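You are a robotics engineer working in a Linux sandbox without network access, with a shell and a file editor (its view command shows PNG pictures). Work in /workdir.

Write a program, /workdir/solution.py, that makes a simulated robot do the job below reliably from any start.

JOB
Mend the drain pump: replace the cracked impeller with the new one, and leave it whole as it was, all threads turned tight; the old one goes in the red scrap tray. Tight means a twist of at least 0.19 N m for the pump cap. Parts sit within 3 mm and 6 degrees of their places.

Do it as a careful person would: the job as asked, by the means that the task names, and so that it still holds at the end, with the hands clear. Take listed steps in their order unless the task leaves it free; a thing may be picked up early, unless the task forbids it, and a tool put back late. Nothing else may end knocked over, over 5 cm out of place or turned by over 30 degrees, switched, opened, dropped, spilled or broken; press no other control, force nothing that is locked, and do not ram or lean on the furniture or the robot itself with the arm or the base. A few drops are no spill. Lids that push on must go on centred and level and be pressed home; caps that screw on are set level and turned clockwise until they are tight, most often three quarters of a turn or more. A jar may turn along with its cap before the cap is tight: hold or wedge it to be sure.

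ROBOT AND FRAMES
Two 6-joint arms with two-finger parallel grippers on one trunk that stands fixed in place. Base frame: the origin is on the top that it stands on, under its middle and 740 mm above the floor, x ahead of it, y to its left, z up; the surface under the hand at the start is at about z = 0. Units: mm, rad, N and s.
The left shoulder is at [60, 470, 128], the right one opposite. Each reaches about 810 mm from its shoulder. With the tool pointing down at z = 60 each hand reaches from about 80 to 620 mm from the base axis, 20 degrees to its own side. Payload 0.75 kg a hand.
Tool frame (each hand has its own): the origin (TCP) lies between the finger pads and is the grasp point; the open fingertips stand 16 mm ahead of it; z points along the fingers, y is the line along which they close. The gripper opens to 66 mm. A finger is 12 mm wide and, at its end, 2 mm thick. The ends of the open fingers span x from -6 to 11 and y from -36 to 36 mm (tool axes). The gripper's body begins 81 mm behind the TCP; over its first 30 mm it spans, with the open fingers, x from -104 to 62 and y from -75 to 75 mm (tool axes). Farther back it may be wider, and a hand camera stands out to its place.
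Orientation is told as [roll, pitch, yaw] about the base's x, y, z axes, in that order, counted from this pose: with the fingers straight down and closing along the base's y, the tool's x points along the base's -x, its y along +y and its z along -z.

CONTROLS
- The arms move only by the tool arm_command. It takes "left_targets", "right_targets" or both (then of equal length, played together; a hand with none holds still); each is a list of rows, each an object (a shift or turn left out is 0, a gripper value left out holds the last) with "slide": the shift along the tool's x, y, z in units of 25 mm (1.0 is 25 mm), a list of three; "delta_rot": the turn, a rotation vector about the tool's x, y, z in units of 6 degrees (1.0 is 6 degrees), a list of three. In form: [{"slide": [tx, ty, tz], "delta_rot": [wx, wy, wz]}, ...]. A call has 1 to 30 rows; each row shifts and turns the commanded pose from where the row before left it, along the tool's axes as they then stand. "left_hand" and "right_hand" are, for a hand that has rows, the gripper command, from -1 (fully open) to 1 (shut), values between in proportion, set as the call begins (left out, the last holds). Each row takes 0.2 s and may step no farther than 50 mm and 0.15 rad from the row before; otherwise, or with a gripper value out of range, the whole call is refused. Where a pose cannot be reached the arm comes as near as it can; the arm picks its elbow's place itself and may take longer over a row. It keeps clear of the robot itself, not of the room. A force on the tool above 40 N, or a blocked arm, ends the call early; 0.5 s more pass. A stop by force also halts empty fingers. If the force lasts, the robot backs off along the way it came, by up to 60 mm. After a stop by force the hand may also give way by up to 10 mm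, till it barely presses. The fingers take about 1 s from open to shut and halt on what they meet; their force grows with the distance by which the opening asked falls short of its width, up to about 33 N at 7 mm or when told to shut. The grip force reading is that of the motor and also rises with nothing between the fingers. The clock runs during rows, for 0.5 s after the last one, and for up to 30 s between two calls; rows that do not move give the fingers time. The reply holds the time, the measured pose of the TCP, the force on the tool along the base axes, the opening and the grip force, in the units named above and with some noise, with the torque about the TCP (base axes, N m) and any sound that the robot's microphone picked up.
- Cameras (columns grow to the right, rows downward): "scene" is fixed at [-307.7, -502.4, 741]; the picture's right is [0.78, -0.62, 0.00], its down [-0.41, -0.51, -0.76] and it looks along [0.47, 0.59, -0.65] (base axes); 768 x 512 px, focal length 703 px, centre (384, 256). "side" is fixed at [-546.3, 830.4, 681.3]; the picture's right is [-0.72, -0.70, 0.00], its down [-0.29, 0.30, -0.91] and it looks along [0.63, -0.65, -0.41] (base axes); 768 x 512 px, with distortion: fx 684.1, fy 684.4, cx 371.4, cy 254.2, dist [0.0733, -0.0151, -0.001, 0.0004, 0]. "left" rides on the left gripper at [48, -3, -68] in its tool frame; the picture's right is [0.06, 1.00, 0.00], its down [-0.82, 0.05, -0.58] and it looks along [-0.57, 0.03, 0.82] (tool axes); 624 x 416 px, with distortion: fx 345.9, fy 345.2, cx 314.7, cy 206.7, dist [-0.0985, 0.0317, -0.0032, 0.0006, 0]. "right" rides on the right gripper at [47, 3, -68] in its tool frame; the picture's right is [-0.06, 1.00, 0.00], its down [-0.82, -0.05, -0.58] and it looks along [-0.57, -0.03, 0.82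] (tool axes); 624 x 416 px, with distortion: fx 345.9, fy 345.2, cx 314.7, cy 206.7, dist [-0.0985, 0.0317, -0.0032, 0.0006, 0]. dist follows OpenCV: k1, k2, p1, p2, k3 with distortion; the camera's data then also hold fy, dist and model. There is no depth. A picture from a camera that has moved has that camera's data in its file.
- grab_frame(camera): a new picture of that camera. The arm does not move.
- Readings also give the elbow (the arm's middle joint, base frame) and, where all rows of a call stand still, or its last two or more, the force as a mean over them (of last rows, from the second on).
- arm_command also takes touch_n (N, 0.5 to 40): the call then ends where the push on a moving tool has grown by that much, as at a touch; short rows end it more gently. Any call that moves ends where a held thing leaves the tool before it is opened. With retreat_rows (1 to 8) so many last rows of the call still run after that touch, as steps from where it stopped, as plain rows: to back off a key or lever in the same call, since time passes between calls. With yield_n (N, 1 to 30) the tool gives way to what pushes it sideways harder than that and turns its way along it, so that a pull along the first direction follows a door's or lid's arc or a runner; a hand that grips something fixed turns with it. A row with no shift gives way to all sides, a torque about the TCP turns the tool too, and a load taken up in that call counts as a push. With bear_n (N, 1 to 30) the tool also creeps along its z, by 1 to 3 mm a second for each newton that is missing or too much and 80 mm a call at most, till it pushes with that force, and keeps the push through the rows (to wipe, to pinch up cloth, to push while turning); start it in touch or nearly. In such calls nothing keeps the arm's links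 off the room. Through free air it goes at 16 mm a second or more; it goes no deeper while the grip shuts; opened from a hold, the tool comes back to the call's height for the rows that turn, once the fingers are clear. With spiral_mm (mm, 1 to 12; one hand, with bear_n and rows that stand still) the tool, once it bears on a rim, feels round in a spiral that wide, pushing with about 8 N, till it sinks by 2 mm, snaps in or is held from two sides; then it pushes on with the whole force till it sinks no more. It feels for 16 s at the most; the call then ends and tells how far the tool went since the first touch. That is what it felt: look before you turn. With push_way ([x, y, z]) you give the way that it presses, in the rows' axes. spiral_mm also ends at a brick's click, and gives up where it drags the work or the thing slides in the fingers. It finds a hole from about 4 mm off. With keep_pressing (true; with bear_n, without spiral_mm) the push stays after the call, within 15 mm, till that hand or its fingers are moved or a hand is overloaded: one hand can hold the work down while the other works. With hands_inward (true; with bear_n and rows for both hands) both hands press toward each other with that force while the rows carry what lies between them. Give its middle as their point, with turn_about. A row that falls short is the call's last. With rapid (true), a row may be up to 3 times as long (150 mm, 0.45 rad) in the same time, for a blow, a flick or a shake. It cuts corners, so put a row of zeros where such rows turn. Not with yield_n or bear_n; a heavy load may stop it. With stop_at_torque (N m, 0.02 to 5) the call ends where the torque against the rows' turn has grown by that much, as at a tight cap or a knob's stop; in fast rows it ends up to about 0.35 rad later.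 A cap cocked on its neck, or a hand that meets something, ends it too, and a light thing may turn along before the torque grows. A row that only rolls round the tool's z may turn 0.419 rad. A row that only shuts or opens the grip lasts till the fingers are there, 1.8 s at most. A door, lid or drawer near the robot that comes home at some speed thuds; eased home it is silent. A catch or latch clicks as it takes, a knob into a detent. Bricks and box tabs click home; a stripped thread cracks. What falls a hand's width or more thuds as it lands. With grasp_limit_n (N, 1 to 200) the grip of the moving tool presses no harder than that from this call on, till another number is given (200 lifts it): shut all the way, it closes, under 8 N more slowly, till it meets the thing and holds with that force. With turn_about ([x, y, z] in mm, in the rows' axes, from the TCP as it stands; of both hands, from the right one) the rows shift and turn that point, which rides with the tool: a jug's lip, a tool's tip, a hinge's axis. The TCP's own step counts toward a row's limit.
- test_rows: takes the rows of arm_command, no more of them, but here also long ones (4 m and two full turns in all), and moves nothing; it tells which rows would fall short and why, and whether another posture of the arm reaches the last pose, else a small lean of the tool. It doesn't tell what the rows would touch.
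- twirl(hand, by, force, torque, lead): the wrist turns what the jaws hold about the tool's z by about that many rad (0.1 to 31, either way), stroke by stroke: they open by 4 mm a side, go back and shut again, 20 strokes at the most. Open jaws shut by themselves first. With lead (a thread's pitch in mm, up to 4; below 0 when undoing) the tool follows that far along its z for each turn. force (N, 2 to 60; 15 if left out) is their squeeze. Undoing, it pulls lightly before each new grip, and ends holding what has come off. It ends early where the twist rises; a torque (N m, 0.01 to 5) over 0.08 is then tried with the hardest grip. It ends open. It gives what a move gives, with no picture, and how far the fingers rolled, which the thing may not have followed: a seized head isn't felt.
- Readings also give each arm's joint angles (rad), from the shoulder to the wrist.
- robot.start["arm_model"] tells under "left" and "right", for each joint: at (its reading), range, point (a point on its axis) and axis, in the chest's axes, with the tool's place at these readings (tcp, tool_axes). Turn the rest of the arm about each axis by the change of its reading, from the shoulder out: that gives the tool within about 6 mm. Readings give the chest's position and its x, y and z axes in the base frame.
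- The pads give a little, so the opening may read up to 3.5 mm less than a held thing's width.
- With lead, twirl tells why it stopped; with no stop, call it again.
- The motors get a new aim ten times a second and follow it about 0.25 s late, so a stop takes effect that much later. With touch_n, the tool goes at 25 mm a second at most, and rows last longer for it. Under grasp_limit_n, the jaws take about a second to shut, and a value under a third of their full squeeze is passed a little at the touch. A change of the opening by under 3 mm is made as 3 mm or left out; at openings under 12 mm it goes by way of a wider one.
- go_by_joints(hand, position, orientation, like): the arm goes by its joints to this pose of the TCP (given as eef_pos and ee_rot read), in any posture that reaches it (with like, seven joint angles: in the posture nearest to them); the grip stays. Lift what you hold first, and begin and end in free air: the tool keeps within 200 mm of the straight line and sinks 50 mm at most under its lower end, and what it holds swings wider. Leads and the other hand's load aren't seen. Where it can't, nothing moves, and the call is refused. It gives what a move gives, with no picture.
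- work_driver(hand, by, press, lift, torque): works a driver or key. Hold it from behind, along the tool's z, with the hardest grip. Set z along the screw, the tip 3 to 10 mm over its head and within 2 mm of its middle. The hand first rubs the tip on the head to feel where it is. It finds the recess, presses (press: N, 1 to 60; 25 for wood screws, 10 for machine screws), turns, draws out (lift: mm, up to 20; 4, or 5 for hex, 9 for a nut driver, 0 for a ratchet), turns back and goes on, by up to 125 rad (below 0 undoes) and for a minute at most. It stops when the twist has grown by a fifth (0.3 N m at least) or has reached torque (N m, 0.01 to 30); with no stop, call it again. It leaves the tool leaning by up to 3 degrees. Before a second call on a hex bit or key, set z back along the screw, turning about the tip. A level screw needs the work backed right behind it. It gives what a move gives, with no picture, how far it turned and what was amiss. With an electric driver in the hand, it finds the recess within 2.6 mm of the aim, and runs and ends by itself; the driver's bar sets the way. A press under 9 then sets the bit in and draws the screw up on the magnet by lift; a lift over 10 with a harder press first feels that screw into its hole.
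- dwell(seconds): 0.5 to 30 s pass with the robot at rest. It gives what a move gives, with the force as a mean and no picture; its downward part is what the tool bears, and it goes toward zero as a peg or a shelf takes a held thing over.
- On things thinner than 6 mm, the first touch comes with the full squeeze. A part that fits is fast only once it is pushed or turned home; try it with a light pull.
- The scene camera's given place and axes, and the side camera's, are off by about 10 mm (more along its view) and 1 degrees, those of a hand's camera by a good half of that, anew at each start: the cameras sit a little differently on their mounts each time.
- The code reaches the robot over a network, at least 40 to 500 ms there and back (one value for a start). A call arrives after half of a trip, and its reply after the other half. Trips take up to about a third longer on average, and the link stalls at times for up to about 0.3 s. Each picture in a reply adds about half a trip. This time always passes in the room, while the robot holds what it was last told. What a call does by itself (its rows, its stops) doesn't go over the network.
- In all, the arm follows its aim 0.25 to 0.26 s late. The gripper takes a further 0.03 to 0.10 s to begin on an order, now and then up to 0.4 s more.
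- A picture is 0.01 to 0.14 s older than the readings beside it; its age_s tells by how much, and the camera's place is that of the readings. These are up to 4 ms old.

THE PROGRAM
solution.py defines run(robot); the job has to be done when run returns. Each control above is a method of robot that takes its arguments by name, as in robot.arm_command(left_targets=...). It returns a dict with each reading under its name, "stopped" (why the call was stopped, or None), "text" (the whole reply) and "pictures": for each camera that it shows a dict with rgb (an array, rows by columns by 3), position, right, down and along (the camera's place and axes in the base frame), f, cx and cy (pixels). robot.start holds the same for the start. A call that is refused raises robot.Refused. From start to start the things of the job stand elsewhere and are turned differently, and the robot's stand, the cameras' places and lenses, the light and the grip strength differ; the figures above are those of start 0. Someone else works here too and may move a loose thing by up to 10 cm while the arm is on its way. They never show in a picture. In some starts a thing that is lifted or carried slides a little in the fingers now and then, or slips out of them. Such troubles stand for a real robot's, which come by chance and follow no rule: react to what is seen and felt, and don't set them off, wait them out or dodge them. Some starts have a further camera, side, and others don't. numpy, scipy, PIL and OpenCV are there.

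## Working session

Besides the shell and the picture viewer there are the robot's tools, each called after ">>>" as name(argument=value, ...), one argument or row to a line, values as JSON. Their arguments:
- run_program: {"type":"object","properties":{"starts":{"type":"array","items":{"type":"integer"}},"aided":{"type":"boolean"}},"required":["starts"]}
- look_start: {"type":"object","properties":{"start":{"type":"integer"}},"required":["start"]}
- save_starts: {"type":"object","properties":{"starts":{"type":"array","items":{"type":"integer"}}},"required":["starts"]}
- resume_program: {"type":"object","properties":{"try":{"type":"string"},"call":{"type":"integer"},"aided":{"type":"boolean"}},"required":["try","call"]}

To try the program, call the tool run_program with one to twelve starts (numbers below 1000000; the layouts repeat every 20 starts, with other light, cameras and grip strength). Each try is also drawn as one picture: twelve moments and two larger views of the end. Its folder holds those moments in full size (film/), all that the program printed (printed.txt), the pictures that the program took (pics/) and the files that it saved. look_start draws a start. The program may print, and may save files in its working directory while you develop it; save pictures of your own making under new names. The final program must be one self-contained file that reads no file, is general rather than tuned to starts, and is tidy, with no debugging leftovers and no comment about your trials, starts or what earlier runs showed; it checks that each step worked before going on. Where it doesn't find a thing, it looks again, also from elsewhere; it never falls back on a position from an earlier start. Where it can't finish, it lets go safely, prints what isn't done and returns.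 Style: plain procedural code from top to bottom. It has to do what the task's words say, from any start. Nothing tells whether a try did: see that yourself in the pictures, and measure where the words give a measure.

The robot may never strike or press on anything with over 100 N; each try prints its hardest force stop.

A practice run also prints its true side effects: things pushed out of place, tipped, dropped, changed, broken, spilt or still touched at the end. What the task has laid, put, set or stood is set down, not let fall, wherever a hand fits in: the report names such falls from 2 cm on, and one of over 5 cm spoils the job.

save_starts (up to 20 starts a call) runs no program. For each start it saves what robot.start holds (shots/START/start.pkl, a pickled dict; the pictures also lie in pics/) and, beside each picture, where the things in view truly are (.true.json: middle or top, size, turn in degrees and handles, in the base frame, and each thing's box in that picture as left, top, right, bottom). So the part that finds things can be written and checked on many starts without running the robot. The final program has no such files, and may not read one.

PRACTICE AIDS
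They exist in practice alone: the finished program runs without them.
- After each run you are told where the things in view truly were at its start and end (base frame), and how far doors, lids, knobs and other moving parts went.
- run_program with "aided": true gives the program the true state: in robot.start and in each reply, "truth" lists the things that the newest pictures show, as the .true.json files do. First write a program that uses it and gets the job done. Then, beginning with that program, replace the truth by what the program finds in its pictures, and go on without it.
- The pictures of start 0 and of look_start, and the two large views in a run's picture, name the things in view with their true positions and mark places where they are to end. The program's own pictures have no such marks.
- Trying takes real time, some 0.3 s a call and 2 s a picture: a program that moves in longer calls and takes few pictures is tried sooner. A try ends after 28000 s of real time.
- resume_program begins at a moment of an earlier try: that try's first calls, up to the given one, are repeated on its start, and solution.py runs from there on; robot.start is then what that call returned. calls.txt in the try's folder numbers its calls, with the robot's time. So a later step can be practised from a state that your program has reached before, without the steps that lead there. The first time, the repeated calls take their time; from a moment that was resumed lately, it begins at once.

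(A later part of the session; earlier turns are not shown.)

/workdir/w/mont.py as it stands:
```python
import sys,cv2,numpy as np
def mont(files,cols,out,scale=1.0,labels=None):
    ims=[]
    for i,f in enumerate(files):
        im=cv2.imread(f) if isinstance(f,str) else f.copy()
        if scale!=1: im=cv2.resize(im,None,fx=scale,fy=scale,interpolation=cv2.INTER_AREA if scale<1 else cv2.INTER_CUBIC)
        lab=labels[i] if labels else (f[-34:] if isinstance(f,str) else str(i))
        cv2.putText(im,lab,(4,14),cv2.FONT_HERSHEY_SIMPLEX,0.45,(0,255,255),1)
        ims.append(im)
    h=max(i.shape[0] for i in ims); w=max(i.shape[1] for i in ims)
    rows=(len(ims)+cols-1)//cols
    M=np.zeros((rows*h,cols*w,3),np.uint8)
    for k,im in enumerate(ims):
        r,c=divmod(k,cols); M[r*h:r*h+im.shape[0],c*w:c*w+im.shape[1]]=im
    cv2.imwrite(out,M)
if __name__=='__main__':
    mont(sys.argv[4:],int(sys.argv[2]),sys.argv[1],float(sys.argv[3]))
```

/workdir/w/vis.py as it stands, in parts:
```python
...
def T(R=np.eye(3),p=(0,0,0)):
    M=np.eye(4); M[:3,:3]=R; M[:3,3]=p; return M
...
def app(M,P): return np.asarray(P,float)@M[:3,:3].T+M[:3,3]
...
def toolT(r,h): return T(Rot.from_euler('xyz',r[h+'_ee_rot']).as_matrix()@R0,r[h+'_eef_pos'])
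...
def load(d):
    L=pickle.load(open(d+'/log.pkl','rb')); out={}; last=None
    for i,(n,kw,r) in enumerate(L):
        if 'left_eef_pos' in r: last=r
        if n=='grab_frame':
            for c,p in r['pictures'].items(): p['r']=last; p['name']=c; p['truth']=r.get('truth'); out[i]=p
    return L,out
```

View /workdir/w/m1.png

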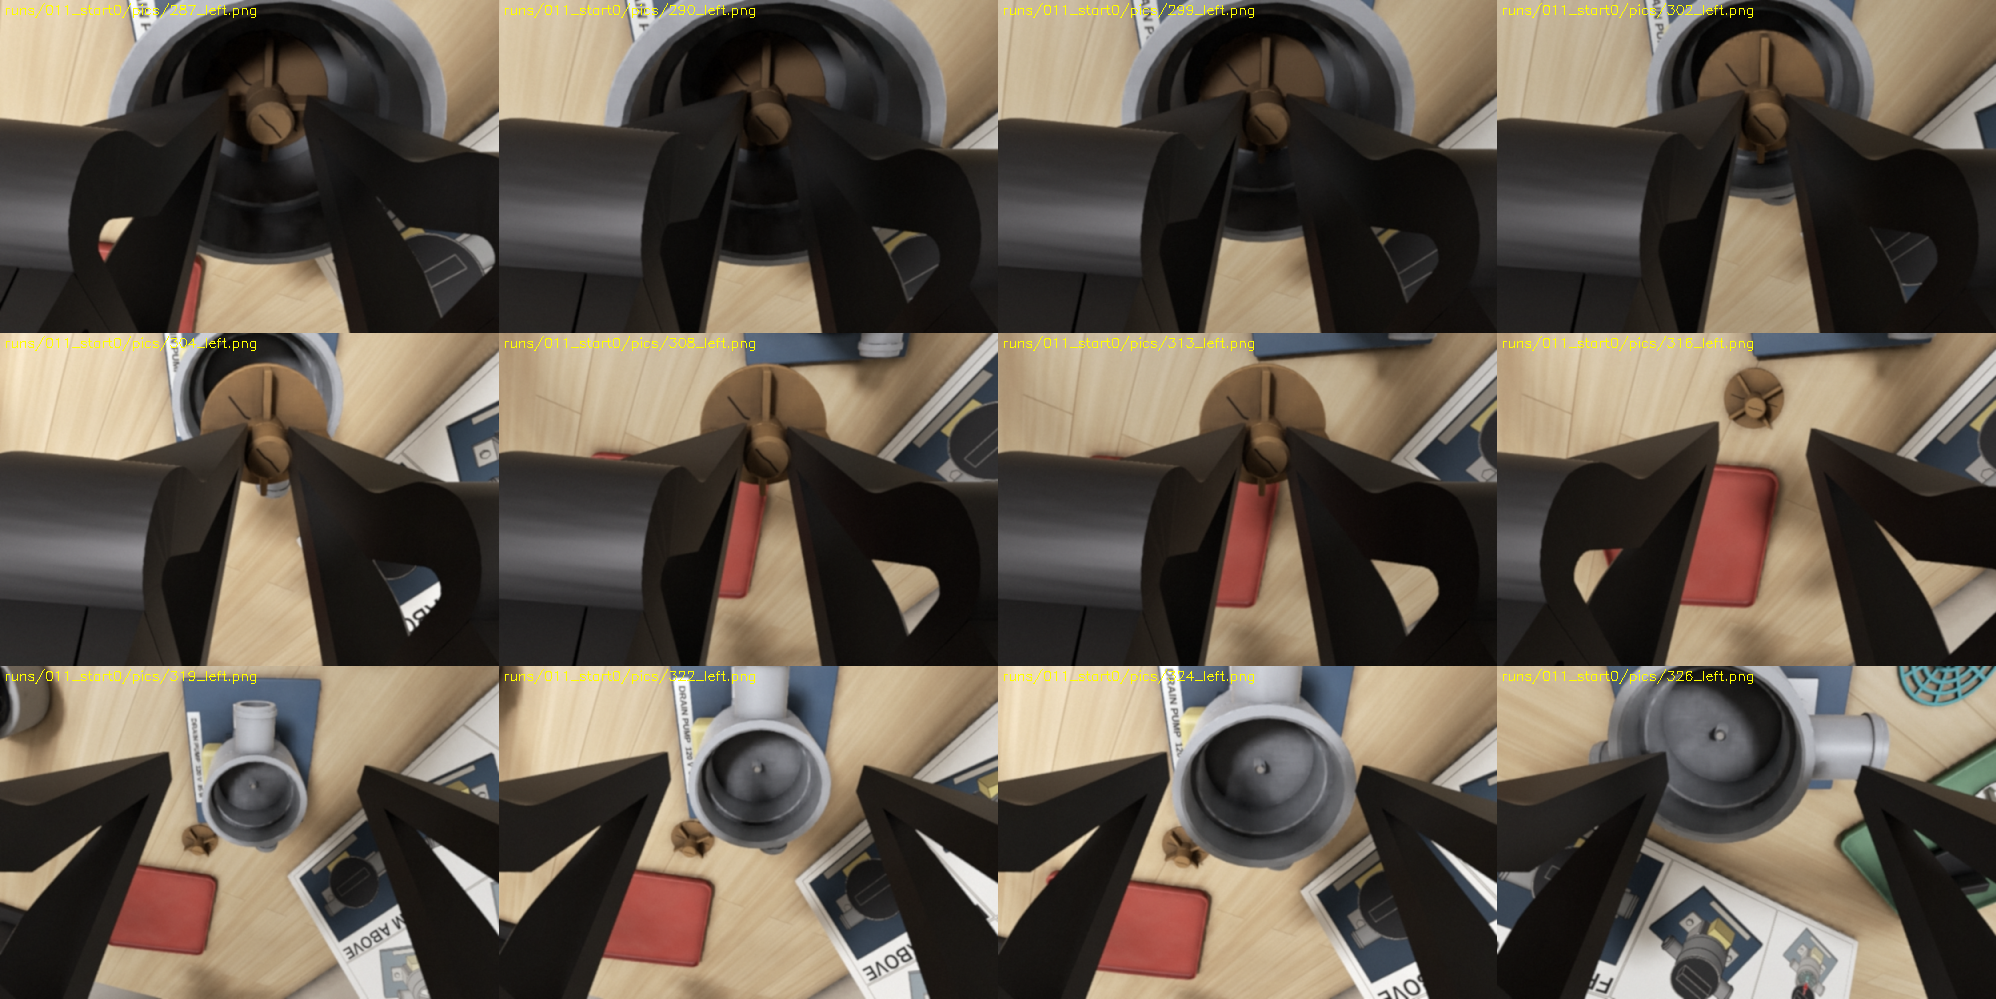

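```bash
cd /workdir; python3 - <<'E'
import pickle,cv2,sys
sys.path.insert(0,'w')
from mont import mont
d='runs/011_start0/pics/'
def crop(f,x0,y0,x1,y1,s,g=1):
    im=cv2.imread(f)[y0:y1,x0:x1]; return cv2.resize(im,None,fx=s,fy=s,interpolation=cv2.INTER_CUBIC)
mont([crop(d+'324_left.png',210,30,460,270,3),crop(d+'324_left.png',305,103,355,151,15),crop(d+'326_left.png',252,60,302,108,15),crop('runs/010_start0/pics/264_left.png',230,0,410,173,4)],2,'w/m1.png')
E
cat > w/kin.py <<'E'
import sys; sys.path.insert(0,'w')
from vis import *
IDX=[0,1,3,4,5,6]
class Arm:
    def __init__(s,start,h):
        m=start['arm_model'][h]; c=np.array(start['chest position'])
        s.at=np.array(m['at'])[IDX]; s.pt=np.array(m['point'])[IDX]+c; s.ax=np.array(m['axis'])[IDX]; s.ax/=np.linalg.norm(s.ax,axis=1)[:,None]
        u,_,v=np.linalg.svd(np.array(m['tool_axes']).T); s.T0=T(u@v,np.array(m['tcp'])+c)
    def fk(s,q):
        M=np.eye(4); A=[];Pt=[]
        for a,p,d in zip(s.ax,s.pt,q-s.at):
            A.append(M[:3,:3]@a); Pt.append(app(M,p)); R=Rot.from_rotvec(a*d).as_matrix(); M=M@T(R,p-R@p)
        M=M@s.T0; A=np.array(A); Pt=np.array(Pt)
        return M,np.vstack([np.cross(A,M[:3,3]-Pt).T,A.T])
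    def ik(s,G,q):
        q=np.array(q,float)
        for i in range(20):
            M,J=s.fk(q); e=np.r_[G[:3,3]-M[:3,3],Rot.from_matrix(G[:3,:3]@M[:3,:3].T).as_rotvec()]
            q+=np.linalg.solve(J,e)
            if np.abs(e).max()<1e-6: break
        return q
def jq(r,h): return np.array(r[h+'_joint angles'])[IDX]
def apply_rows(C,rows):
    for w in rows: C=C@T(Rot.from_rotvec(np.radians(6*np.array(w.get('delta_rot',[0,0,0])))).as_matrix(),25*np.array(w.get('slide',[0,0,0])))
    return C
E
cat > w/a3.py <<'E'
import sys; sys.path.insert(0,'w')
from kin import *
np.set_printoptions(precision=1,formatter={'float':lambda x:'%6.1f'%x})
L=pickle.load(open('runs/003_start0/log.pkl','rb')); h='left'
A=Arm(L[0][2],h); C=toolT(L[0][2],h); qp=A.ik(C,jq(L[0][2],h))
for i,(n,kw,r) in enumerate(L[:44]):
    if 'left_eef_pos' not in r: continue
    C=apply_rows(C,kw.get(h+'_targets',[]))
    q=A.ik(toolT(r,h),jq(r,h)); qc=A.ik(C,q); M,J=A.fk(q)
    tau=-(J[:3].T@np.array(r[h+'_wrist_force'])/1000+J[3:].T@np.array(r[h+'_ft_torque']))
    print('%2d'%i,'dq',(q-qp)*1000,'e',(qc-q)*1000,'tau*10',tau*10,'rd',(jq(r,h)-q)*1000); qp=q
E
python3 w/a3.py
```

```text
 0 dq [   0.0    0.0    0.0    0.0    0.0    0.0] e [   0.0   -0.0    0.0    0.0    0.0    0.0] tau*10 [   2.4    0.1   -1.1    1.3   -0.7    0.3] rd [  -0.9   -0.1    0.5   -0.8    0.8   -2.0]
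 1 dq [   0.6    1.2   -2.0   -2.1    1.7   -1.6] e [  -0.6   -1.2    2.0    2.1   -1.7    1.6] tau*10 [   2.3   -0.0   -5.1    0.8   -3.0    0.3] rd [  -1.5   -1.3    2.5    1.3   -0.9   -0.3]
 2 dq [ 258.1  271.2 -452.5   -1.8  165.0 -884.6] e [  -0.0    4.7   -5.7    3.1    1.0   -5.0] tau*10 [  -3.0   -9.6  -27.7   -1.0  -21.9    0.2] rd [   0.4   -0.5    2.0    0.1   -0.9   -0.7]
 3 dq [   1.1  -25.5  274.5   -1.0 -228.0   -4.3] e [  -1.1  -22.9    9.6    4.1   -7.7   -0.7] tau*10 [  -0.7    4.6   31.4   -0.0   24.5   -0.1] rd [  -0.7    1.0   -0.5    1.1    1.1    0.6]
 4 dq [   0.1   -0.6    0.9    0.0   -0.3    0.1] e [  -1.2  -22.4    8.7    4.1   -7.3   -0.8] tau*10 [   4.5    9.7   34.4    2.1   24.0   -0.2] rd [  -0.8   -0.4    1.6    1.1   -0.6    0.5]
 5 dq [  -0.1   -0.4    0.2   -0.0    0.1   -0.1] e [  -1.1  -22.0    8.5    4.1   -7.4   -0.7] tau*10 [   0.5    2.7   29.8    0.3   23.8    0.0] rd [  -0.7   -2.1    1.4    1.1   -0.7    0.6]
 6 dq [   0.1   -0.5    0.5    0.0    0.0    0.1] e [  -1.2  -21.5    8.0    4.1   -7.5   -0.8] tau*10 [  -2.4    3.2   27.9   -0.6   22.0   -0.1] rd [  -0.8   -1.5    0.8    1.1   -0.7    0.5]
 7 dq [  -0.2   -2.4    2.8    0.0   -2.4   -0.2] e [  -1.1  -19.1    5.2    4.1   -5.1   -0.7] tau*10 [   1.6    1.0   23.5    0.7   19.5   -0.1] rd [  -0.6   -0.2    0.1    1.1    1.7    0.6]
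 8 dq [   0.1   -3.3    3.0    1.0   -1.6    0.2] e [  -1.1  -15.8    2.2    3.1   -3.4   -0.8] tau*10 [   1.3   -1.9   18.9    1.0   16.8   -0.2] rd [  -0.7    1.2   -0.9    0.0    1.3   -1.5]
10 dq [  -0.1   -0.0  114.1   -0.0 -114.1   -1.7] e [  -1.1  -17.1    6.9    3.1   -6.9    0.9] tau*10 [  -0.0    3.9   28.7    0.5   21.0    0.2] rd [  -0.6    1.2   -2.0    0.1    2.4    0.2]
11 dq [  -0.1   -1.1    3.4   -0.0   -2.3   -0.1] e [  -1.0  -16.0    3.5    3.1   -4.5    0.9] tau*10 [  -2.0    3.5   25.6   -0.6   18.3    0.1] rd [  -0.5    0.3   -1.4    0.1    0.7    0.2]
12 dq [  -0.3   -1.5 -104.2    0.0  107.8    1.4] e [  -0.7  -13.1  -11.0    3.1    5.2   -0.5] tau*10 [  -3.0  -13.1  -10.8   -1.2   -1.1   -0.2] rd [  -0.3   -0.2   -0.1    0.1    0.9   -1.2]
13 dq [   0.3    0.4   95.3   -1.0 -104.7    0.6] e [  -1.0  -14.8   12.5    4.0   -7.6   -1.1] tau*10 [  -2.6    2.2   21.4   -1.0   15.5    0.0] rd [  -0.5   -0.6    2.6    1.0   -0.4   -1.8]
14 dq [  -0.0   -1.1  -96.2   -0.0  106.3   -0.4] e [  -1.0  -12.5  -10.0    4.1    3.5   -0.6] tau*10 [   1.5  -17.4  -12.1    0.8    0.1   -0.4] rd [  -0.5   -0.5    2.8    1.1   -0.7   -1.4]
15 dq [   0.1    0.8   95.4    0.0 -103.2   -1.5] e [  -1.0  -14.6   13.4    4.1  -10.8    0.9] tau*10 [   0.1    5.9   26.3    0.5   17.9    0.2] rd [  -0.6   -1.3    1.5    1.0   -0.6    0.2]
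16 dq [ -19.0   -1.0   -5.9    1.0   -2.2  -17.0] e [  -1.2    2.7   -6.6    3.1    1.0   -1.2] tau*10 [  -3.4  -12.0  -27.3   -1.5  -15.0   -0.0] rd [  -1.6   -0.4    0.3    0.1    0.7    0.2]
17 dq [  33.4   -3.7   31.1    0.3   -9.3   33.4] e [   4.0  -25.3   12.3    2.8   -8.1    3.9] tau*10 [   1.8   -0.3   27.9    0.8   22.1    0.2] rd [   0.0   -0.7    2.3   -0.2   -1.1   -0.2]
18 dq [ -12.5   -1.8   -6.2   -0.3    1.0  -12.5] e [  -2.9   -8.1   -5.6    3.0   -0.3   -3.0] tau*10 [  -1.8  -10.4  -15.6   -0.5   -6.2    0.2] rd [  -1.4   -0.8   -0.5    0.0   -0.0   -1.7]
19 dq [ -11.4  -19.5   41.2    1.8  -16.7  -11.5] e [  -0.3  -22.9    6.9    1.3   -3.0   -0.3] tau*10 [   1.1    5.4   32.1    0.5   22.1   -0.4] rd [  -0.0   -0.3    0.2   -1.8    0.7   -1.2]
20 dq [  16.1   39.7  -94.2   -2.7   35.5   16.2] e [   0.9    7.4   -9.6    4.0    2.2    0.9] tau*10 [  -0.3  -11.3  -29.0    0.1  -17.6    0.1] rd [  -0.1   -0.1    0.5    1.0   -1.8   -1.3]
21 dq [  -4.4   -9.3   45.1    0.9  -14.8   -4.4] e [  -3.2  -19.0    2.2    3.1   -4.3   -3.2] tau*10 [  -0.4    3.6   30.9    0.1   22.8    0.1] rd [  -1.7   -0.7    2.3    0.0   -1.0    0.1]
22 dq [  -3.3   -0.6    0.0    0.9    0.6   -3.4] e [  -3.7  -15.2   -2.8    2.1   -3.0   -3.7] tau*10 [  -0.5   -1.4   19.1   -0.2   16.2    0.4] rd [   0.6   -2.1    2.3   -0.9   -2.7   -0.6]
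23 dq [  -0.1   -1.2    1.6   -0.0   -0.4   -0.1] e [   0.2  -17.1    0.6    2.1   -4.5    0.2] tau*10 [   1.5   -0.1   28.9    0.3   23.1   -0.1] rd [   0.7   -0.9    2.7   -0.9   -2.3   -0.5]
24 dq [   0.3   -4.4    7.4    0.0   -2.9    0.3] e [  -1.8  -19.7    4.2    2.1   -5.6   -1.8] tau*10 [  -0.8   -0.3   29.6    0.0   23.6   -0.0] rd [   0.4    0.5    0.3   -0.9   -1.3   -0.8]
25 dq [  -0.0   -0.0   -0.3    0.0    0.3   -0.0] e [  -0.1  -12.7   -6.5    2.1   -1.9   -0.1] tau*10 [  -0.6  -13.0   -4.1   -0.3    3.9   -0.2] rd [   0.4    0.6    0.6   -0.9   -1.6   -0.8]
26 dq [  -0.5   -0.4   -4.6   -0.0    5.1   -0.5] e [   0.4  -12.6   -7.9    2.1   -0.5    0.4] tau*10 [  -4.3  -17.4  -14.2   -1.6   -1.3    0.2] rd [   0.9   -1.0    1.3   -0.9   -1.7   -0.3]
27 dq [  -0.0   -1.4    1.2    0.0   -3.8   -0.0] e [   0.5  -10.8   -3.0    2.1   -3.2    0.4] tau*10 [   2.6   -0.1   10.0    1.4    7.1    0.1] rd [   0.9    0.4   -0.9   -0.9    0.1   -0.3]
28 dq [   0.9    0.7   -1.8   -1.5    0.8 1043.0] e [  -0.7  -11.6   -1.1    4.4   -4.5    4.4] tau*10 [  -0.0  -11.4   -8.0   -0.9    0.8   -0.1] rd [   0.0   -0.2    0.8    0.6   -0.8   -1.2]
30 dq [  -0.1   -1.2    0.5    1.4   -4.2 1047.0] e [  -0.7  -10.8   -0.9    2.9   -1.4    4.6] tau*10 [  -0.7   -5.6    6.9    0.5    8.5   -0.0] rd [   0.1   -1.1    0.3    0.2    0.4    0.8]
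32 dq [   0.7   -0.0   -1.6   -1.8    2.7 -2085.3] e [  -1.1  -10.3   -0.2    4.0   -2.6   -4.2] tau*10 [   2.7   -2.3    8.1    1.8    7.7   -0.0] rd [  -0.6   -1.0    1.9    1.0   -2.3    0.1]
34 dq [  -0.0   -1.8    4.5   -0.3   -0.2 -1049.9] e [  -0.9   -8.8   -4.2    3.6   -2.9   -1.2] tau*10 [  -2.4   -8.6  -10.4   -0.2   -2.7    0.3] rd [  -0.6    0.7    0.5    1.3   -0.1    0.0]
36 dq [  -0.2   -0.1   -0.9    1.0   -3.3 -1049.5] e [  -0.8   -9.2   -2.6    2.6   -0.6    1.0] tau*10 [   4.9   -4.6   -0.3    3.0    0.9   -0.0] rd [  -0.4   -1.2    1.4    0.3   -0.8    0.5]
38 dq [  -0.1   -0.5   -1.2   -1.8    2.5 2087.1] e [  -0.7   -7.9   -2.5    5.2   -1.5    8.1] tau*10 [   5.4   -1.7    5.2    2.2    4.4    0.0] rd [  -0.3   -0.7    0.6    0.1   -1.2    0.4]
40 dq [  -3.2 -231.2   63.1    1.1  163.0    1.1] e [  -3.3  -14.0    0.4    4.1    6.6    1.3] tau*10 [  -0.8   -4.7   19.9    0.4   19.8    0.1] rd [  -1.1   -1.5    0.4    1.1   -0.3    1.3]
42 dq [   0.7  248.7 -355.6   -3.5  443.9    1.6] e [  -2.4   11.3  -13.4    3.7    7.2   -0.2] tau*10 [  -2.1   -9.1  -23.6   -1.4  -13.8    0.5] rd [  -1.8   -0.2    2.0    0.6   -1.2   -0.3]
```

View /workdir/w/m1.png

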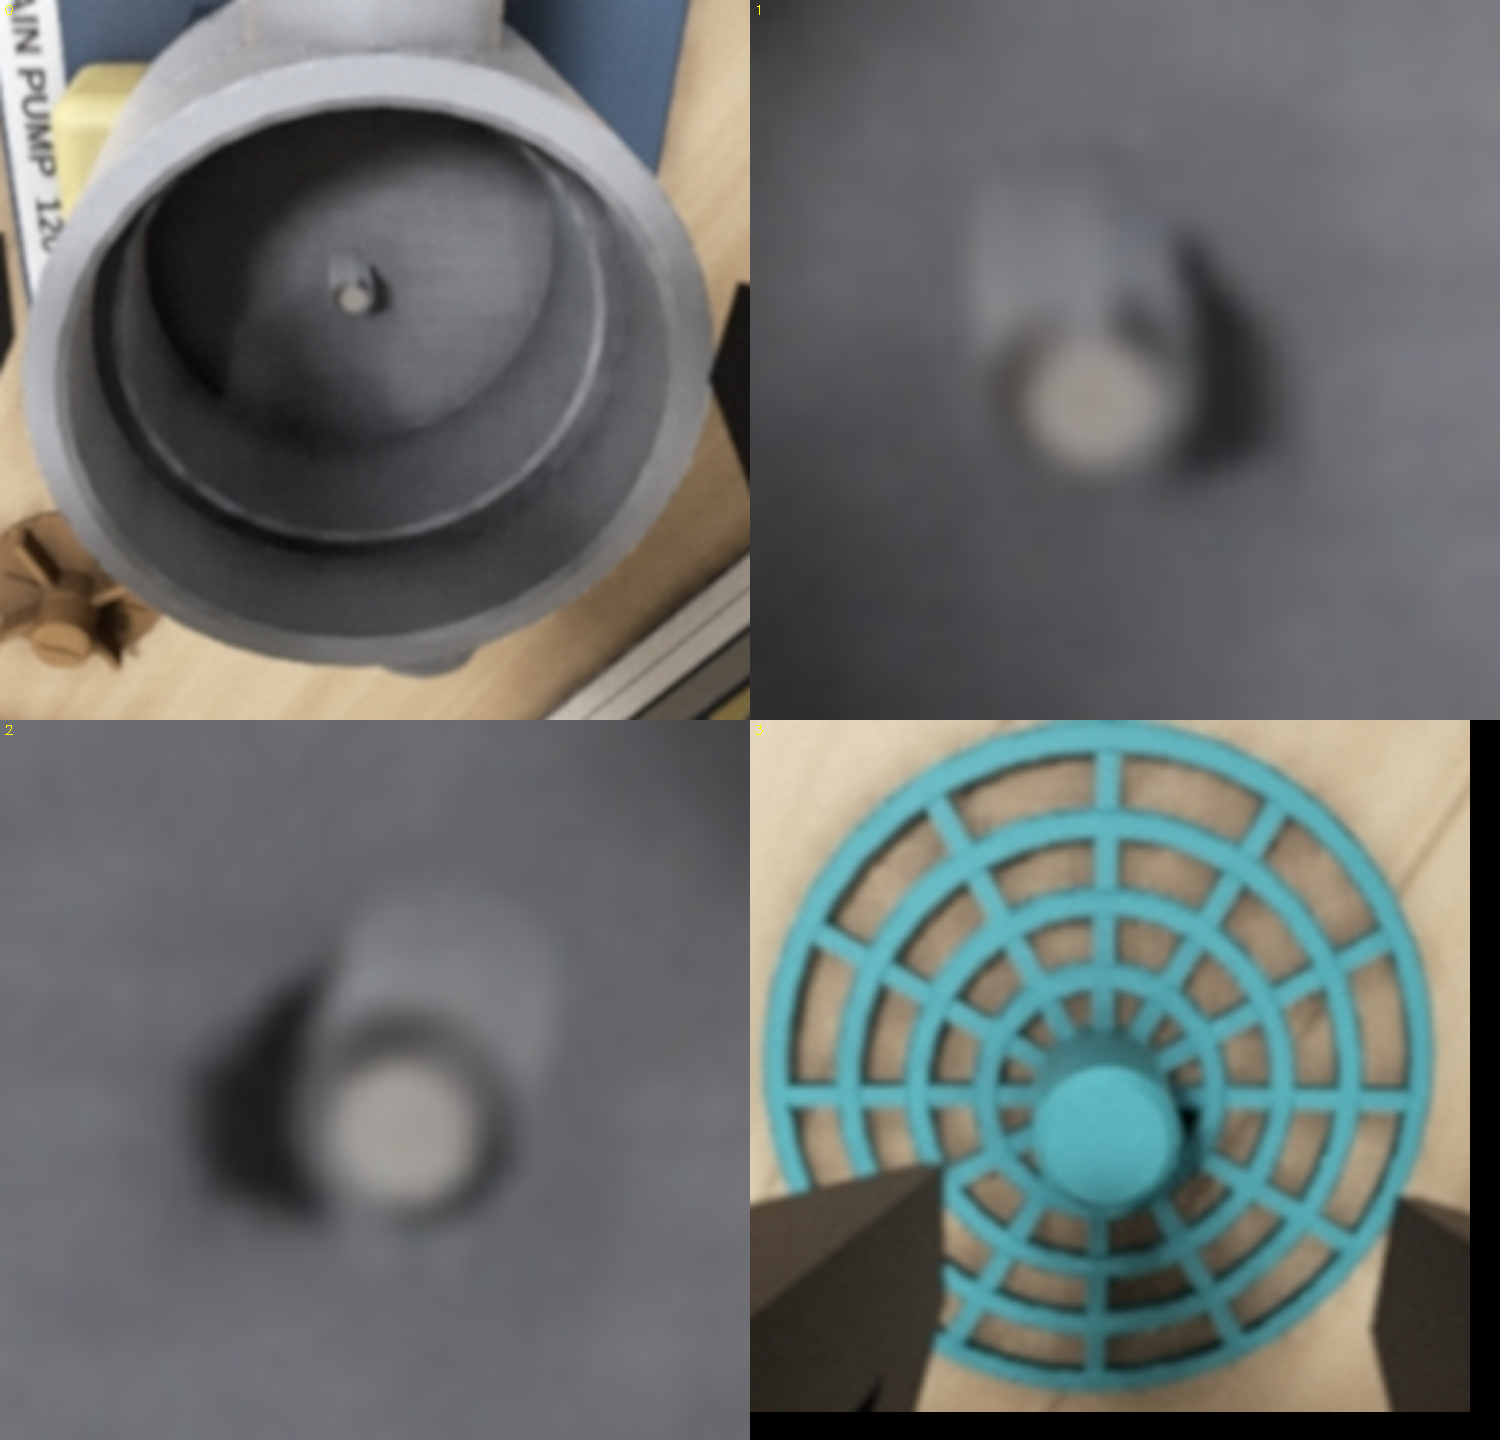

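```bash
cd /workdir; cat > w/p1_motion.py <<'E'
import numpy as np
import cv2
from scipy.ndimage import gaussian_filter, map_coordinates
from scipy.spatial.transform import Rotation

HANDS = ("left", "right")
MOVING_JOINTS = [0, 1, 3, 4, 5, 6]
FINGERS_DOWN = np.diag([-1.0, 1.0, -1.0])
JAW_SPAN = 66.0

STATE = {}
ARMS = {}


class Trouble(Exception):
    """A step did not work out."""


# ---------------------------------------------------------------- geometry

def frame(rotation=np.eye(3), position=(0, 0, 0)):
    result = np.eye(4)
    result[:3, :3] = rotation
    result[:3, 3] = position
    return result


def turn(vector):
    return cv2.Rodrigues(np.asarray(vector, float))[0]


def turn_vector(rotation):
    return Rotation.from_matrix(rotation).as_rotvec()


def level(position, yaw=0.0):
    return frame(turn([0, 0, yaw]), position)


def upright_tool(position, yaw):
    return frame(turn([0, 0, yaw]) @ FINGERS_DOWN, position)


def carry_over(pose, points):
    return np.asarray(points, float) @ pose[:3, :3].T + pose[:3, 3]


def gap_between(start, end):
    """Shift and turn, in base axes, that lead from one pose to another."""
    return np.r_[end[:3, 3] - start[:3, 3], turn_vector(end[:3, :3] @ start[:3, :3].T)]


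def shifted(pose, shift):
    return frame(pose[:3, :3], pose[:3, 3] + shift)


def heading(yaw):
    return np.array([np.cos(yaw), np.sin(yaw), 0.0])


def wrapped(angle, period=2 * np.pi):
    return (angle + period / 2) % period - period / 2


def nearest_rotation(matrix):
    u, _, v = np.linalg.svd(matrix)
    return u @ v


# ---------------------------------------------------------------- arms

def set_up_arm(hand, start):
    model = start["arm_model"][hand]
    chest = frame(nearest_rotation(np.array(start["chest axes"]).T), start["chest position"])
    axes = np.array(model["axis"])[MOVING_JOINTS] @ chest[:3, :3].T
    ARMS[hand] = {
        "at": np.array(model["at"])[MOVING_JOINTS],
        "range": np.array(model["range"])[MOVING_JOINTS],
        "points": carry_over(chest, np.array(model["point"])[MOVING_JOINTS]),
        "axes": axes / np.linalg.norm(axes, axis=1)[:, None],
        "tool": chest @ frame(nearest_rotation(np.array(model["tool_axes"]).T), model["tcp"]),
        "offset": np.zeros(6),
        "slack": np.array([0.002, 0.015, 0.011, 0.002, 0.006, 0.004]),
    }
    arm = ARMS[hand]
    arm["slack_doubt"] = np.array([np.diag([b ** 2, (0.3 * b) ** 2]) for b in arm["slack"]])
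    arm["aim"] = read_pose(hand)


def kinematics(hand, joints):
    """Tool pose and its Jacobian for these joint angles."""
    arm = ARMS[hand]
    chain, axes, points = np.eye(4), [], []
    for axis, point, angle in zip(arm["axes"], arm["points"], joints - arm["at"]):
        axes.append(chain[:3, :3] @ axis)
        points.append(carry_over(chain, point))
        rotation = turn(axis * angle)
        chain = chain @ frame(rotation, point - rotation @ point)
    pose = chain @ arm["tool"]
    return pose, np.vstack([np.cross(axes, pose[:3, 3] - np.array(points)).T, np.transpose(axes)])


def joints_for(hand, pose, near):
    """Joint angles next to `near` that give this pose, or None."""
    joints = np.array(near, float)
    for _ in range(40):
        reached, jacobian = kinematics(hand, joints)
        step = np.linalg.solve(jacobian, gap_between(reached, pose))
        size = np.abs(step).max()
        joints += step * min(1.0, 0.4 / max(size, 1e-9))
        if size < 1e-5:
            return joints
    return None


def read_pose(hand):
    reading = STATE["reading"]
    rotation = Rotation.from_euler("xyz", reading[hand + "_ee_rot"]).as_matrix()
    return frame(rotation @ FINGERS_DOWN, reading[hand + "_eef_pos"])


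def motor_angles(hand, pose=None):
    """Joint angles of the motors, resolved as finely as the pose reading allows."""
    coarse = np.array(STATE["reading"][hand + "_joint angles"])[MOVING_JOINTS]
    fine = joints_for(hand, read_pose(hand) if pose is None else pose, coarse)
    return coarse if fine is None else fine


def tool_pose(hand):
    """Where the tool truly is, by the readings and the calibrated joint offsets."""
    return kinematics(hand, motor_angles(hand) + ARMS[hand]["offset"])[0]


def send(hand, aims, **options):
    """Plays a list of commanded poses; tells whether all of them ran."""
    arm = ARMS[hand]
    for first in range(0, len(aims), 30):
        rows = []
        for aim in aims[first:first + 30]:
            step = np.linalg.inv(arm["aim"]) @ aim
            rows.append({"slide": (step[:3, 3] / 25).tolist(),
                         "delta_rot": (turn_vector(step[:3, :3]) / np.radians(6)).tolist()})
            arm["aim"] = aim
        reply = STATE["robot"].arm_command(**{hand + "_targets": rows}, **options)
        STATE["reading"] = reply
        if reply["stopped"] or "out of reach" in reply["text"]:
            lose_aim(hand)
            return False
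    return True


def lose_aim(hand):
    """After a stop the commanded pose is only known to lie near the tool."""
    arm = ARMS[hand]
    arm["aim"] = read_pose(hand)
    arm["slack_doubt"][:, 0, 0] += arm["slack"] ** 2


def learn_slack(hand, wanted, way):
    """Shares each joint's miss out between the believed command and its friction band."""
    arm = ARMS[hand]
    miss = wanted - motor_angles(hand)
    bias = np.zeros(6)
    for j in np.flatnonzero(way):
        doubt, row = arm["slack_doubt"][j], np.array([1.0, way[j]])
        doubt += np.diag([0.15, 0.05]) ** 2 * arm["slack"][j] ** 2
        gain = doubt @ row / (row @ doubt @ row + 0.0005 ** 2)
        doubt -= np.outer(gain, row @ doubt)
        bias[j] = gain[0] * miss[j]
        arm["slack"][j] = np.clip(arm["slack"][j] + gain[1] * miss[j], 0.001, 0.03)
    arm["aim"] = kinematics(hand, wanted - bias)[0]


def line_to(hand, goal, step):
    """Motor angles along the straight line from the tool to the goal."""
    arm = ARMS[hand]
    joints = motor_angles(hand) + arm["offset"]
    start = kinematics(hand, joints)[0]
    gap = gap_between(start, goal)
    count = int(max(np.linalg.norm(gap[:3]) / step, np.linalg.norm(gap[3:]) / 0.1)) + 1
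    path = [joints]
    for share in np.arange(1, count + 1) / count:
        pose = frame(turn(gap[3:] * share) @ start[:3, :3], start[:3, 3] + gap[:3] * share)
        path.append(joints_for(hand, pose, path[-1]))
        if path[-1] is None:
            raise Trouble("a pose is out of the %s arm's reach" % hand)
    return np.array(path) - arm["offset"]


def follow(hand, path, **options):
    """Runs along motor angles, leading each joint by its friction band and easing off at the end."""
    slack = ARMS[hand]["slack"]
    way, aims = np.zeros(6), []
    for before, joints in zip(path, path[1:]):
        way = np.where(np.abs(joints - before) > 0.0002, np.sign(joints - before), way)
        aims.append(kinematics(hand, joints + way * slack)[0])
    done = send(hand, aims + aims[-1:] * 2 + [kinematics(hand, path[-1])[0]], **options)
    if done:
        learn_slack(hand, path[-1], way)
    return done


def move(hand, goal, step=20.0, within=None, **options):
    """Straight move of the tool; with `within` (mm) it is repeated till the tool is that near."""
    for _ in range(5):
        if not follow(hand, line_to(hand, goal, step), **options):
            raise Trouble("the %s arm was stopped on its way" % hand)
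        gap = gap_between(tool_pose(hand), goal)
        if within is None or np.linalg.norm(gap * [1, 1, 0.5, 60, 60, 30]) < within:
            return


def set_jaws(hand, width, **options):
    send(hand, [ARMS[hand]["aim"]], **{hand + "_hand": 1 - 2 * width / JAW_SPAN}, **options)
    return STATE["reading"][hand + "_opening"]
E
cat > w/dev.py <<'E'

# ---- development harness
import pickle, time, copy
np.set_printoptions(precision=2, suppress=True, linewidth=220)
LOG=[]
class Proxy:
    def __init__(s,robot):
        s._r=robot; s.start=robot.start; s.Refused=robot.Refused; LOG.clear(); LOG.append(('start',{},robot.start))
    def __getattr__(s,name):
        f=getattr(s._r,name)
        def g(**kw):
            r=f(**kw); LOG.append((name,kw,r)); return r
        return g
def extra(r):
    return [l for l in r['text'].split('\n') if not l.startswith(('t:','left_','right_','chest','left joints allow','right joints allow'))] or ''
def show(h,tag=''):
    r=STATE['reading']
    print(f"[{len(LOG)-1}] {tag} t={r['t']} {h} p={r[h+'_eef_pos']} rot={np.degrees(r[h+'_ee_rot'])} F={r[h+'_wrist_force']} T={r[h+'_ft_torque']} op={r[h+'_opening']} {extra(r)}")
def tr(name,r=None):
    for o in (r or STATE['robot'].start).get('truth',[]):
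        if o['name']==name: return o
def savelog(): pickle.dump(LOG,open('log.pkl','wb'))
E
cat > w/e9.py <<'E'
def run(robot):
    robot=Proxy(robot); STATE.update(robot=robot,reading=robot.start)
    for h in HANDS: set_up_arm(h,robot.start)
    P=tr('drain pump'); c=np.array(P['centre'][:2]+[0.]); yaw=np.radians(P['yaw'])
    def mv(h,p,y,tag='',**kw):
        g=upright_tool(p,y); n=len(LOG)
        try: move(h,g,**kw)
        except Trouble as e: print('!!',e,extra(STATE['reading'])); return False
        print(h,tag,'calls',len(LOG)-n,'gap',gap_between(tool_pose(h),g)*[1,1,1,57,57,57],'slack',ARMS[h]['slack']*1000); return True
    def snap(h): robot.grab_frame(camera=h)
    try:
        mv('right',[250,-330,260],0.6)
        for h,sg in (('left',1),('right',-1)):
            sh=np.array([60,470*sg,0]); az=np.arctan2(*(c-sh)[1::-1]); d=heading(az); n=heading(az+np.pi/2)
            if mv(h,c-80*d+[0,0,210],az,'view'): snap(h)
            if h=='left':
                for w in (40,20,66): set_jaws(h,w); snap(h)
            for off,z,dy in ((-60*d,160,0),(-100*d,160,0),(-60*d,160,0),(-60*d+20*n,160,0),(-60*d,160,0),(-60*d,200,0),(-60*d,160,0),(-150*d,140,0),(-60*n-30*d,170,1.2),(60*n-30*d,170,-1.2)):
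                if mv(h,c+off+[0,0,z],az+dy,'v',within=0.5,step=10): snap(h)
            if h=='left':
                if mv(h,c+[0,0,160],az-1.5,'over',within=0.5):
                    snap(h)
                    for k in range(4):
                        mv(h,c+[0,0,160],az-1.5+0.785*(k+1),'spin',within=0.5); snap(h)
                    mv(h,c+[0,0,160],az)
                G=tr('green spares tray')
            else: G=tr('red scrap tray')
            g=np.array(G['centre'][:2]+[0.]); a2=-sg*1.3
            mv(h,c-80*d+[0,0,220],az)
            if mv(h,g-60*heading(a2)+[0,0,220],a2,'tray'): snap(h)
            if mv(h,g-30*heading(a2)+[0,0,130],a2,'tray'): snap(h)
            if h=='left':
                g=np.array(tr('new impeller')['centre'][:2]+[0.])
                if mv(h,g-15*heading(a2)+[0,0,80],a2,'imp'): snap(h)
                mv(h,[250,330,260],-0.6)
    finally: savelog()
E
cat w/p1_motion.py w/dev.py w/e9.py > solution.py
```

```text
(no output)
```

>>> run_program(
  starts=[1],
  aided=true,
)

```text
start 1: the program ran to its end; ended at 229 s after 160 calls; force stops 0; side effects: none; picture: runs/012_start1/film.png
truly, at the start (base frame, mm): drain pump middle [309.0, 20.0, 54.0], turned -109.0 degrees; new impeller middle [209.0, 259.0, 17.0], turned -77.0 degrees; pump cap middle [309.0, 20.0, 115.0], turned -109.0 degrees; pump scrap top [269.0, -226.0, 4.0], turned -80.0 degrees; pump leaflet middle [530.0, 65.0, 133.0], turned -85.0 degrees; red scrap tray middle [269.0, -226.0, 6.0], turned -80.0 degrees; green spares tray middle [240.0, 312.0, 6.0], turned -77.0 degrees
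truly, at the end (base frame, mm): drain pump middle [309.0, 20.0, 54.0], turned -109.0 degrees; new impeller middle [209.0, 259.0, 17.0], turned -77.0 degrees; pump cap middle [309.0, 20.0, 115.0], turned -109.0 degrees; pump scrap top [269.0, -226.0, 4.0], turned -80.0 degrees; red scrap tray middle [269.0, -226.0, 6.0], turned -80.0 degrees; green spares tray middle [240.0, 312.0, 6.0], turned -77.0 degrees; pump leaflet middle [530.0, 65.0, 133.0], turned -85.0 degrees
.05  1.56  2.46]
left over calls 4 gap [-0.1  -0.1  -0.4   0.03  0.16 -0.31] slack [ 1.92 12.96  2.55  2.75  2.16  2.59]
left spin calls 5 gap [ 0.    0.6   2.5  -0.02 -0.11 -0.02] slack [ 1.96 12.15  3.06  2.76  1.54  3.06]
left spin calls 5 gap [ 0.6   0.4   0.3   0.25  0.03 -0.31] slack [ 2.14 12.09  4.59  2.32  1.41  4.01]
left spin calls 5 gap [-0.4   0.5  -0.6   0.16  0.2   0.03] slack [ 2.41 13.03  2.    2.76  1.13  4.29]
left spin calls 1 gap [ 0.    0.3  -0.3   0.22 -0.13  0.03] slack [ 2.41 13.03  1.94  2.47  1.34  4.41]
left  calls 1 gap [-1.4   0.1   2.2  -0.3  -0.04 -0.02] slack [ 2.41 12.26  2.5   2.04  1.74  4.01]
left  calls 1 gap [-0.03 -0.   -1.7   0.39  0.35 -0.02] slack [ 2.23 10.22  2.25  2.36  2.41  3.74]
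left tray calls 1 gap [-0.05 -0.69 -1.9   1.09  0.54 -0.12] slack [1.   8.75 2.11 4.25 2.97 1.  ]
left tray calls 1 gap [-0.02 -0.59  0.6   0.21 -0.12 -0.06] slack [2.09 9.04 1.96 4.69 2.63 2.66]
left imp calls 1 gap [ 0.29 -0.85  2.6  -0.39 -0.52  0.11] slack [2.51 7.93 2.19 5.   2.65 3.72]
left  calls 1 gap [ 1.2  -1.2   1.8   0.17 -0.46 -0.46] slack [1.42 8.2  3.38 5.57 2.78 3.57]
right view calls 1 gap [-5.14 -1.72  4.3   0.84  0.15  0.26] slack [3.26 2.27 1.   1.   5.03 3.41]
right v calls 5 gap [-1.28  0.61  4.7   0.15  0.05  0.15] slack [3.36 4.2  8.08 2.65 6.7  1.66]
right v calls 5 gap [ 1.1   0.75 -3.5  -0.08 -0.15 -0.13] slack [3.61 6.65 7.05 2.34 3.77 1.53]
right v calls 4 gap [-0.18  0.01  0.1   0.05  0.1   0.09] slack [4.32 7.81 6.33 1.66 2.45 2.06]
right v calls 5 gap [ 0.49 -0.13  0.8   0.02 -0.2   0.04] slack [3.21 9.89 4.78 1.33 2.3  1.51]
right v calls 5 gap [ 0.02 -0.49 -0.3  -0.25  0.    0.09] slack [ 2.84 10.65  6.75  1.94  2.21  1.79]
right v calls 4 gap [ 0.02  0.01 -0.5  -0.15  0.08  0.04] slack [ 2.95 11.43  5.06  1.94  2.86  1.13]
right v calls 4 gap [ 0.12  0.01  0.5   0.   -0.   -0.13] slack [ 2.93 11.22  3.8   1.69  1.6   1.54]
right v calls 2 gap [ 0.15 -0.22  0.1   0.1  -0.05 -0.08] slack [ 2.86 10.08  4.16  1.69  1.62  1.8 ]
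right v calls 5 gap [-0.1   0.67  0.7   0.19 -0.21 -0.13] slack [2.37 9.45 2.55 2.1  1.54 1.58]
right v calls 5 gap [ 0.02  0.34 -0.8  -0.23  0.02  0.04] slack [2.44 9.5  1.85 1.36 1.51 1.97]
right  calls 1 gap [ 1.96  1.68 -1.6   0.15 -0.08  0.26] slack [2.75 8.88 1.23 1.36 1.18 2.38]
right tray calls 1 gap [ 0.75 -0.31 -2.2  -0.99  0.27 -0.  ] slack [2.36 7.84 1.   1.36 1.59 2.12]
right tray calls 1 gap [ 0.68 -1.31  0.6  -0.65 -0.41  0.17] slack [3.15 7.78 1.   2.71 1.   3.29]
```

```bash
cd /workdir; d=$(ls -d runs/*|tail -1); echo $d; cat $d/printed.txt | cut -c1-170
```

```text
runs/012_start1
right  calls 1 gap [ 3.    1.5   0.6  -0.33 -0.23 -0.23] slack [ 1.72 14.08 10.11  1.45  5.99  3.44]
left view calls 1 gap [ 0.57  0.3   4.9  -0.75 -0.29  0.15] slack [ 1.81 14.18 10.84  2.16  6.17  3.98]
left v calls 5 gap [-0.25 -0.3  -2.4   0.    0.   -0.02] slack [ 1.8  13.71  5.8   2.41  1.    4.33]
left v calls 5 gap [ 0.48 -0.1   1.6   0.    0.    0.03] slack [ 1.61 12.4   5.47  2.31  1.    4.  ]
left v calls 5 gap [-0.15  0.1   1.7  -0.19 -0.24  0.09] slack [ 1.73 10.8   2.56  2.31  1.31  4.61]
left v calls 3 gap [-0.15 -0.22  0.2   0.    0.   -0.42] slack [ 1.84 12.06  2.29  2.52  1.8   3.11]
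left v calls 5 gap [ 0.05  0.3  -0.6   0.15 -0.04 -0.02] slack [ 1.69 12.3   3.56  3.22  3.09  3.59]
left v calls 5 gap [ 0.05 -0.    0.5   0.06 -0.1  -0.08] slack [ 1.81 12.59  5.85  3.05  3.88  3.51]
left v calls 4 gap [-0.05 -0.3  -0.6   0.1   0.06 -0.14] slack [ 1.78 12.16  4.62  2.59  3.46  3.54]
left v calls 4 gap [-0.32  0.15 -0.5   0.2   0.11 -0.02] slack [ 1.72 11.4   4.57  2.59  2.47  2.24]
left v calls 5 gap [ 0.18 -0.7  -0.6  -0.13  0.1   0.03] slack [ 1.7  12.33  2.99  2.3   1.28  3.41]
left v calls 5 gap [ 0.47  0.1   0.1  -0.01 -0.28  0.03] slack [ 1.83 13.14  3.67  3.05  1.56  2.46]
left over calls 4 gap [-0.1  -0.1  -0.4   0.03  0.16 -0.31] slack [ 1.92 12.96  2.55  2.75  2.16  2.59]
left spin calls 5 gap [ 0.    0.6   2.5  -0.02 -0.11 -0.02] slack [ 1.96 12.15  3.06  2.76  1.54  3.06]
left spin calls 5 gap [ 0.6   0.4   0.3   0.25  0.03 -0.31] slack [ 2.14 12.09  4.59  2.32  1.41  4.01]
left spin calls 5 gap [-0.4   0.5  -0.6   0.16  0.2   0.03] slack [ 2.41 13.03  2.    2.76  1.13  4.29]
left spin calls 1 gap [ 0.    0.3  -0.3   0.22 -0.13  0.03] slack [ 2.41 13.03  1.94  2.47  1.34  4.41]
left  calls 1 gap [-1.4   0.1   2.2  -0.3  -0.04 -0.02] slack [ 2.41 12.26  2.5   2.04  1.74  4.01]
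left  calls 1 gap [-0.03 -0.   -1.7   0.39  0.35 -0.02] slack [ 2.23 10.22  2.25  2.36  2.41  3.74]
left tray calls 1 gap [-0.05 -0.69 -1.9   1.09  0.54 -0.12] slack [1.   8.75 2.11 4.25 2.97 1.  ]
left tray calls 1 gap [-0.02 -0.59  0.6   0.21 -0.12 -0.06] slack [2.09 9.04 1.96 4.69 2.63 2.66]
left imp calls 1 gap [ 0.29 -0.85  2.6  -0.39 -0.52  0.11] slack [2.51 7.93 2.19 5.   2.65 3.72]
left  calls 1 gap [ 1.2  -1.2   1.8   0.17 -0.46 -0.46] slack [1.42 8.2  3.38 5.57 2.78 3.57]
right view calls 1 gap [-5.14 -1.72  4.3   0.84  0.15  0.26] slack [3.26 2.27 1.   1.   5.03 3.41]
right v calls 5 gap [-1.28  0.61  4.7   0.15  0.05  0.15] slack [3.36 4.2  8.08 2.65 6.7  1.66]
right v calls 5 gap [ 1.1   0.75 -3.5  -0.08 -0.15 -0.13] slack [3.61 6.65 7.05 2.34 3.77 1.53]
right v calls 4 gap [-0.18  0.01  0.1   0.05  0.1   0.09] slack [4.32 7.81 6.33 1.66 2.45 2.06]
right v calls 5 gap [ 0.49 -0.13  0.8   0.02 -0.2   0.04] slack [3.21 9.89 4.78 1.33 2.3  1.51]
right v calls 5 gap [ 0.02 -0.49 -0.3  -0.25  0.    0.09] slack [ 2.84 10.65  6.75  1.94  2.21  1.79]
right v calls 4 gap [ 0.02  0.01 -0.5  -0.15  0.08  0.04] slack [ 2.95 11.43  5.06  1.94  2.86  1.13]
right v calls 4 gap [ 0.12  0.01  0.5   0.   -0.   -0.13] slack [ 2.93 11.22  3.8   1.69  1.6   1.54]
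right v calls 2 gap [ 0.15 -0.22  0.1   0.1  -0.05 -0.08] slack [ 2.86 10.08  4.16  1.69  1.62  1.8 ]
right v calls 5 gap [-0.1   0.67  0.7   0.19 -0.21 -0.13] slack [2.37 9.45 2.55 2.1  1.54 1.58]
right v calls 5 gap [ 0.02  0.34 -0.8  -0.23  0.02  0.04] slack [2.44 9.5  1.85 1.36 1.51 1.97]
right  calls 1 gap [ 1.96  1.68 -1.6   0.15 -0.08  0.26] slack [2.75 8.88 1.23 1.36 1.18 2.38]
right tray calls 1 gap [ 0.75 -0.31 -2.2  -0.99  0.27 -0.  ] slack [2.36 7.84 1.   1.36 1.59 2.12]
right tray calls 1 gap [ 0.68 -1.31  0.6  -0.65 -0.41  0.17] slack [3.15 7.78 1.   2.71 1.   3.29]
```

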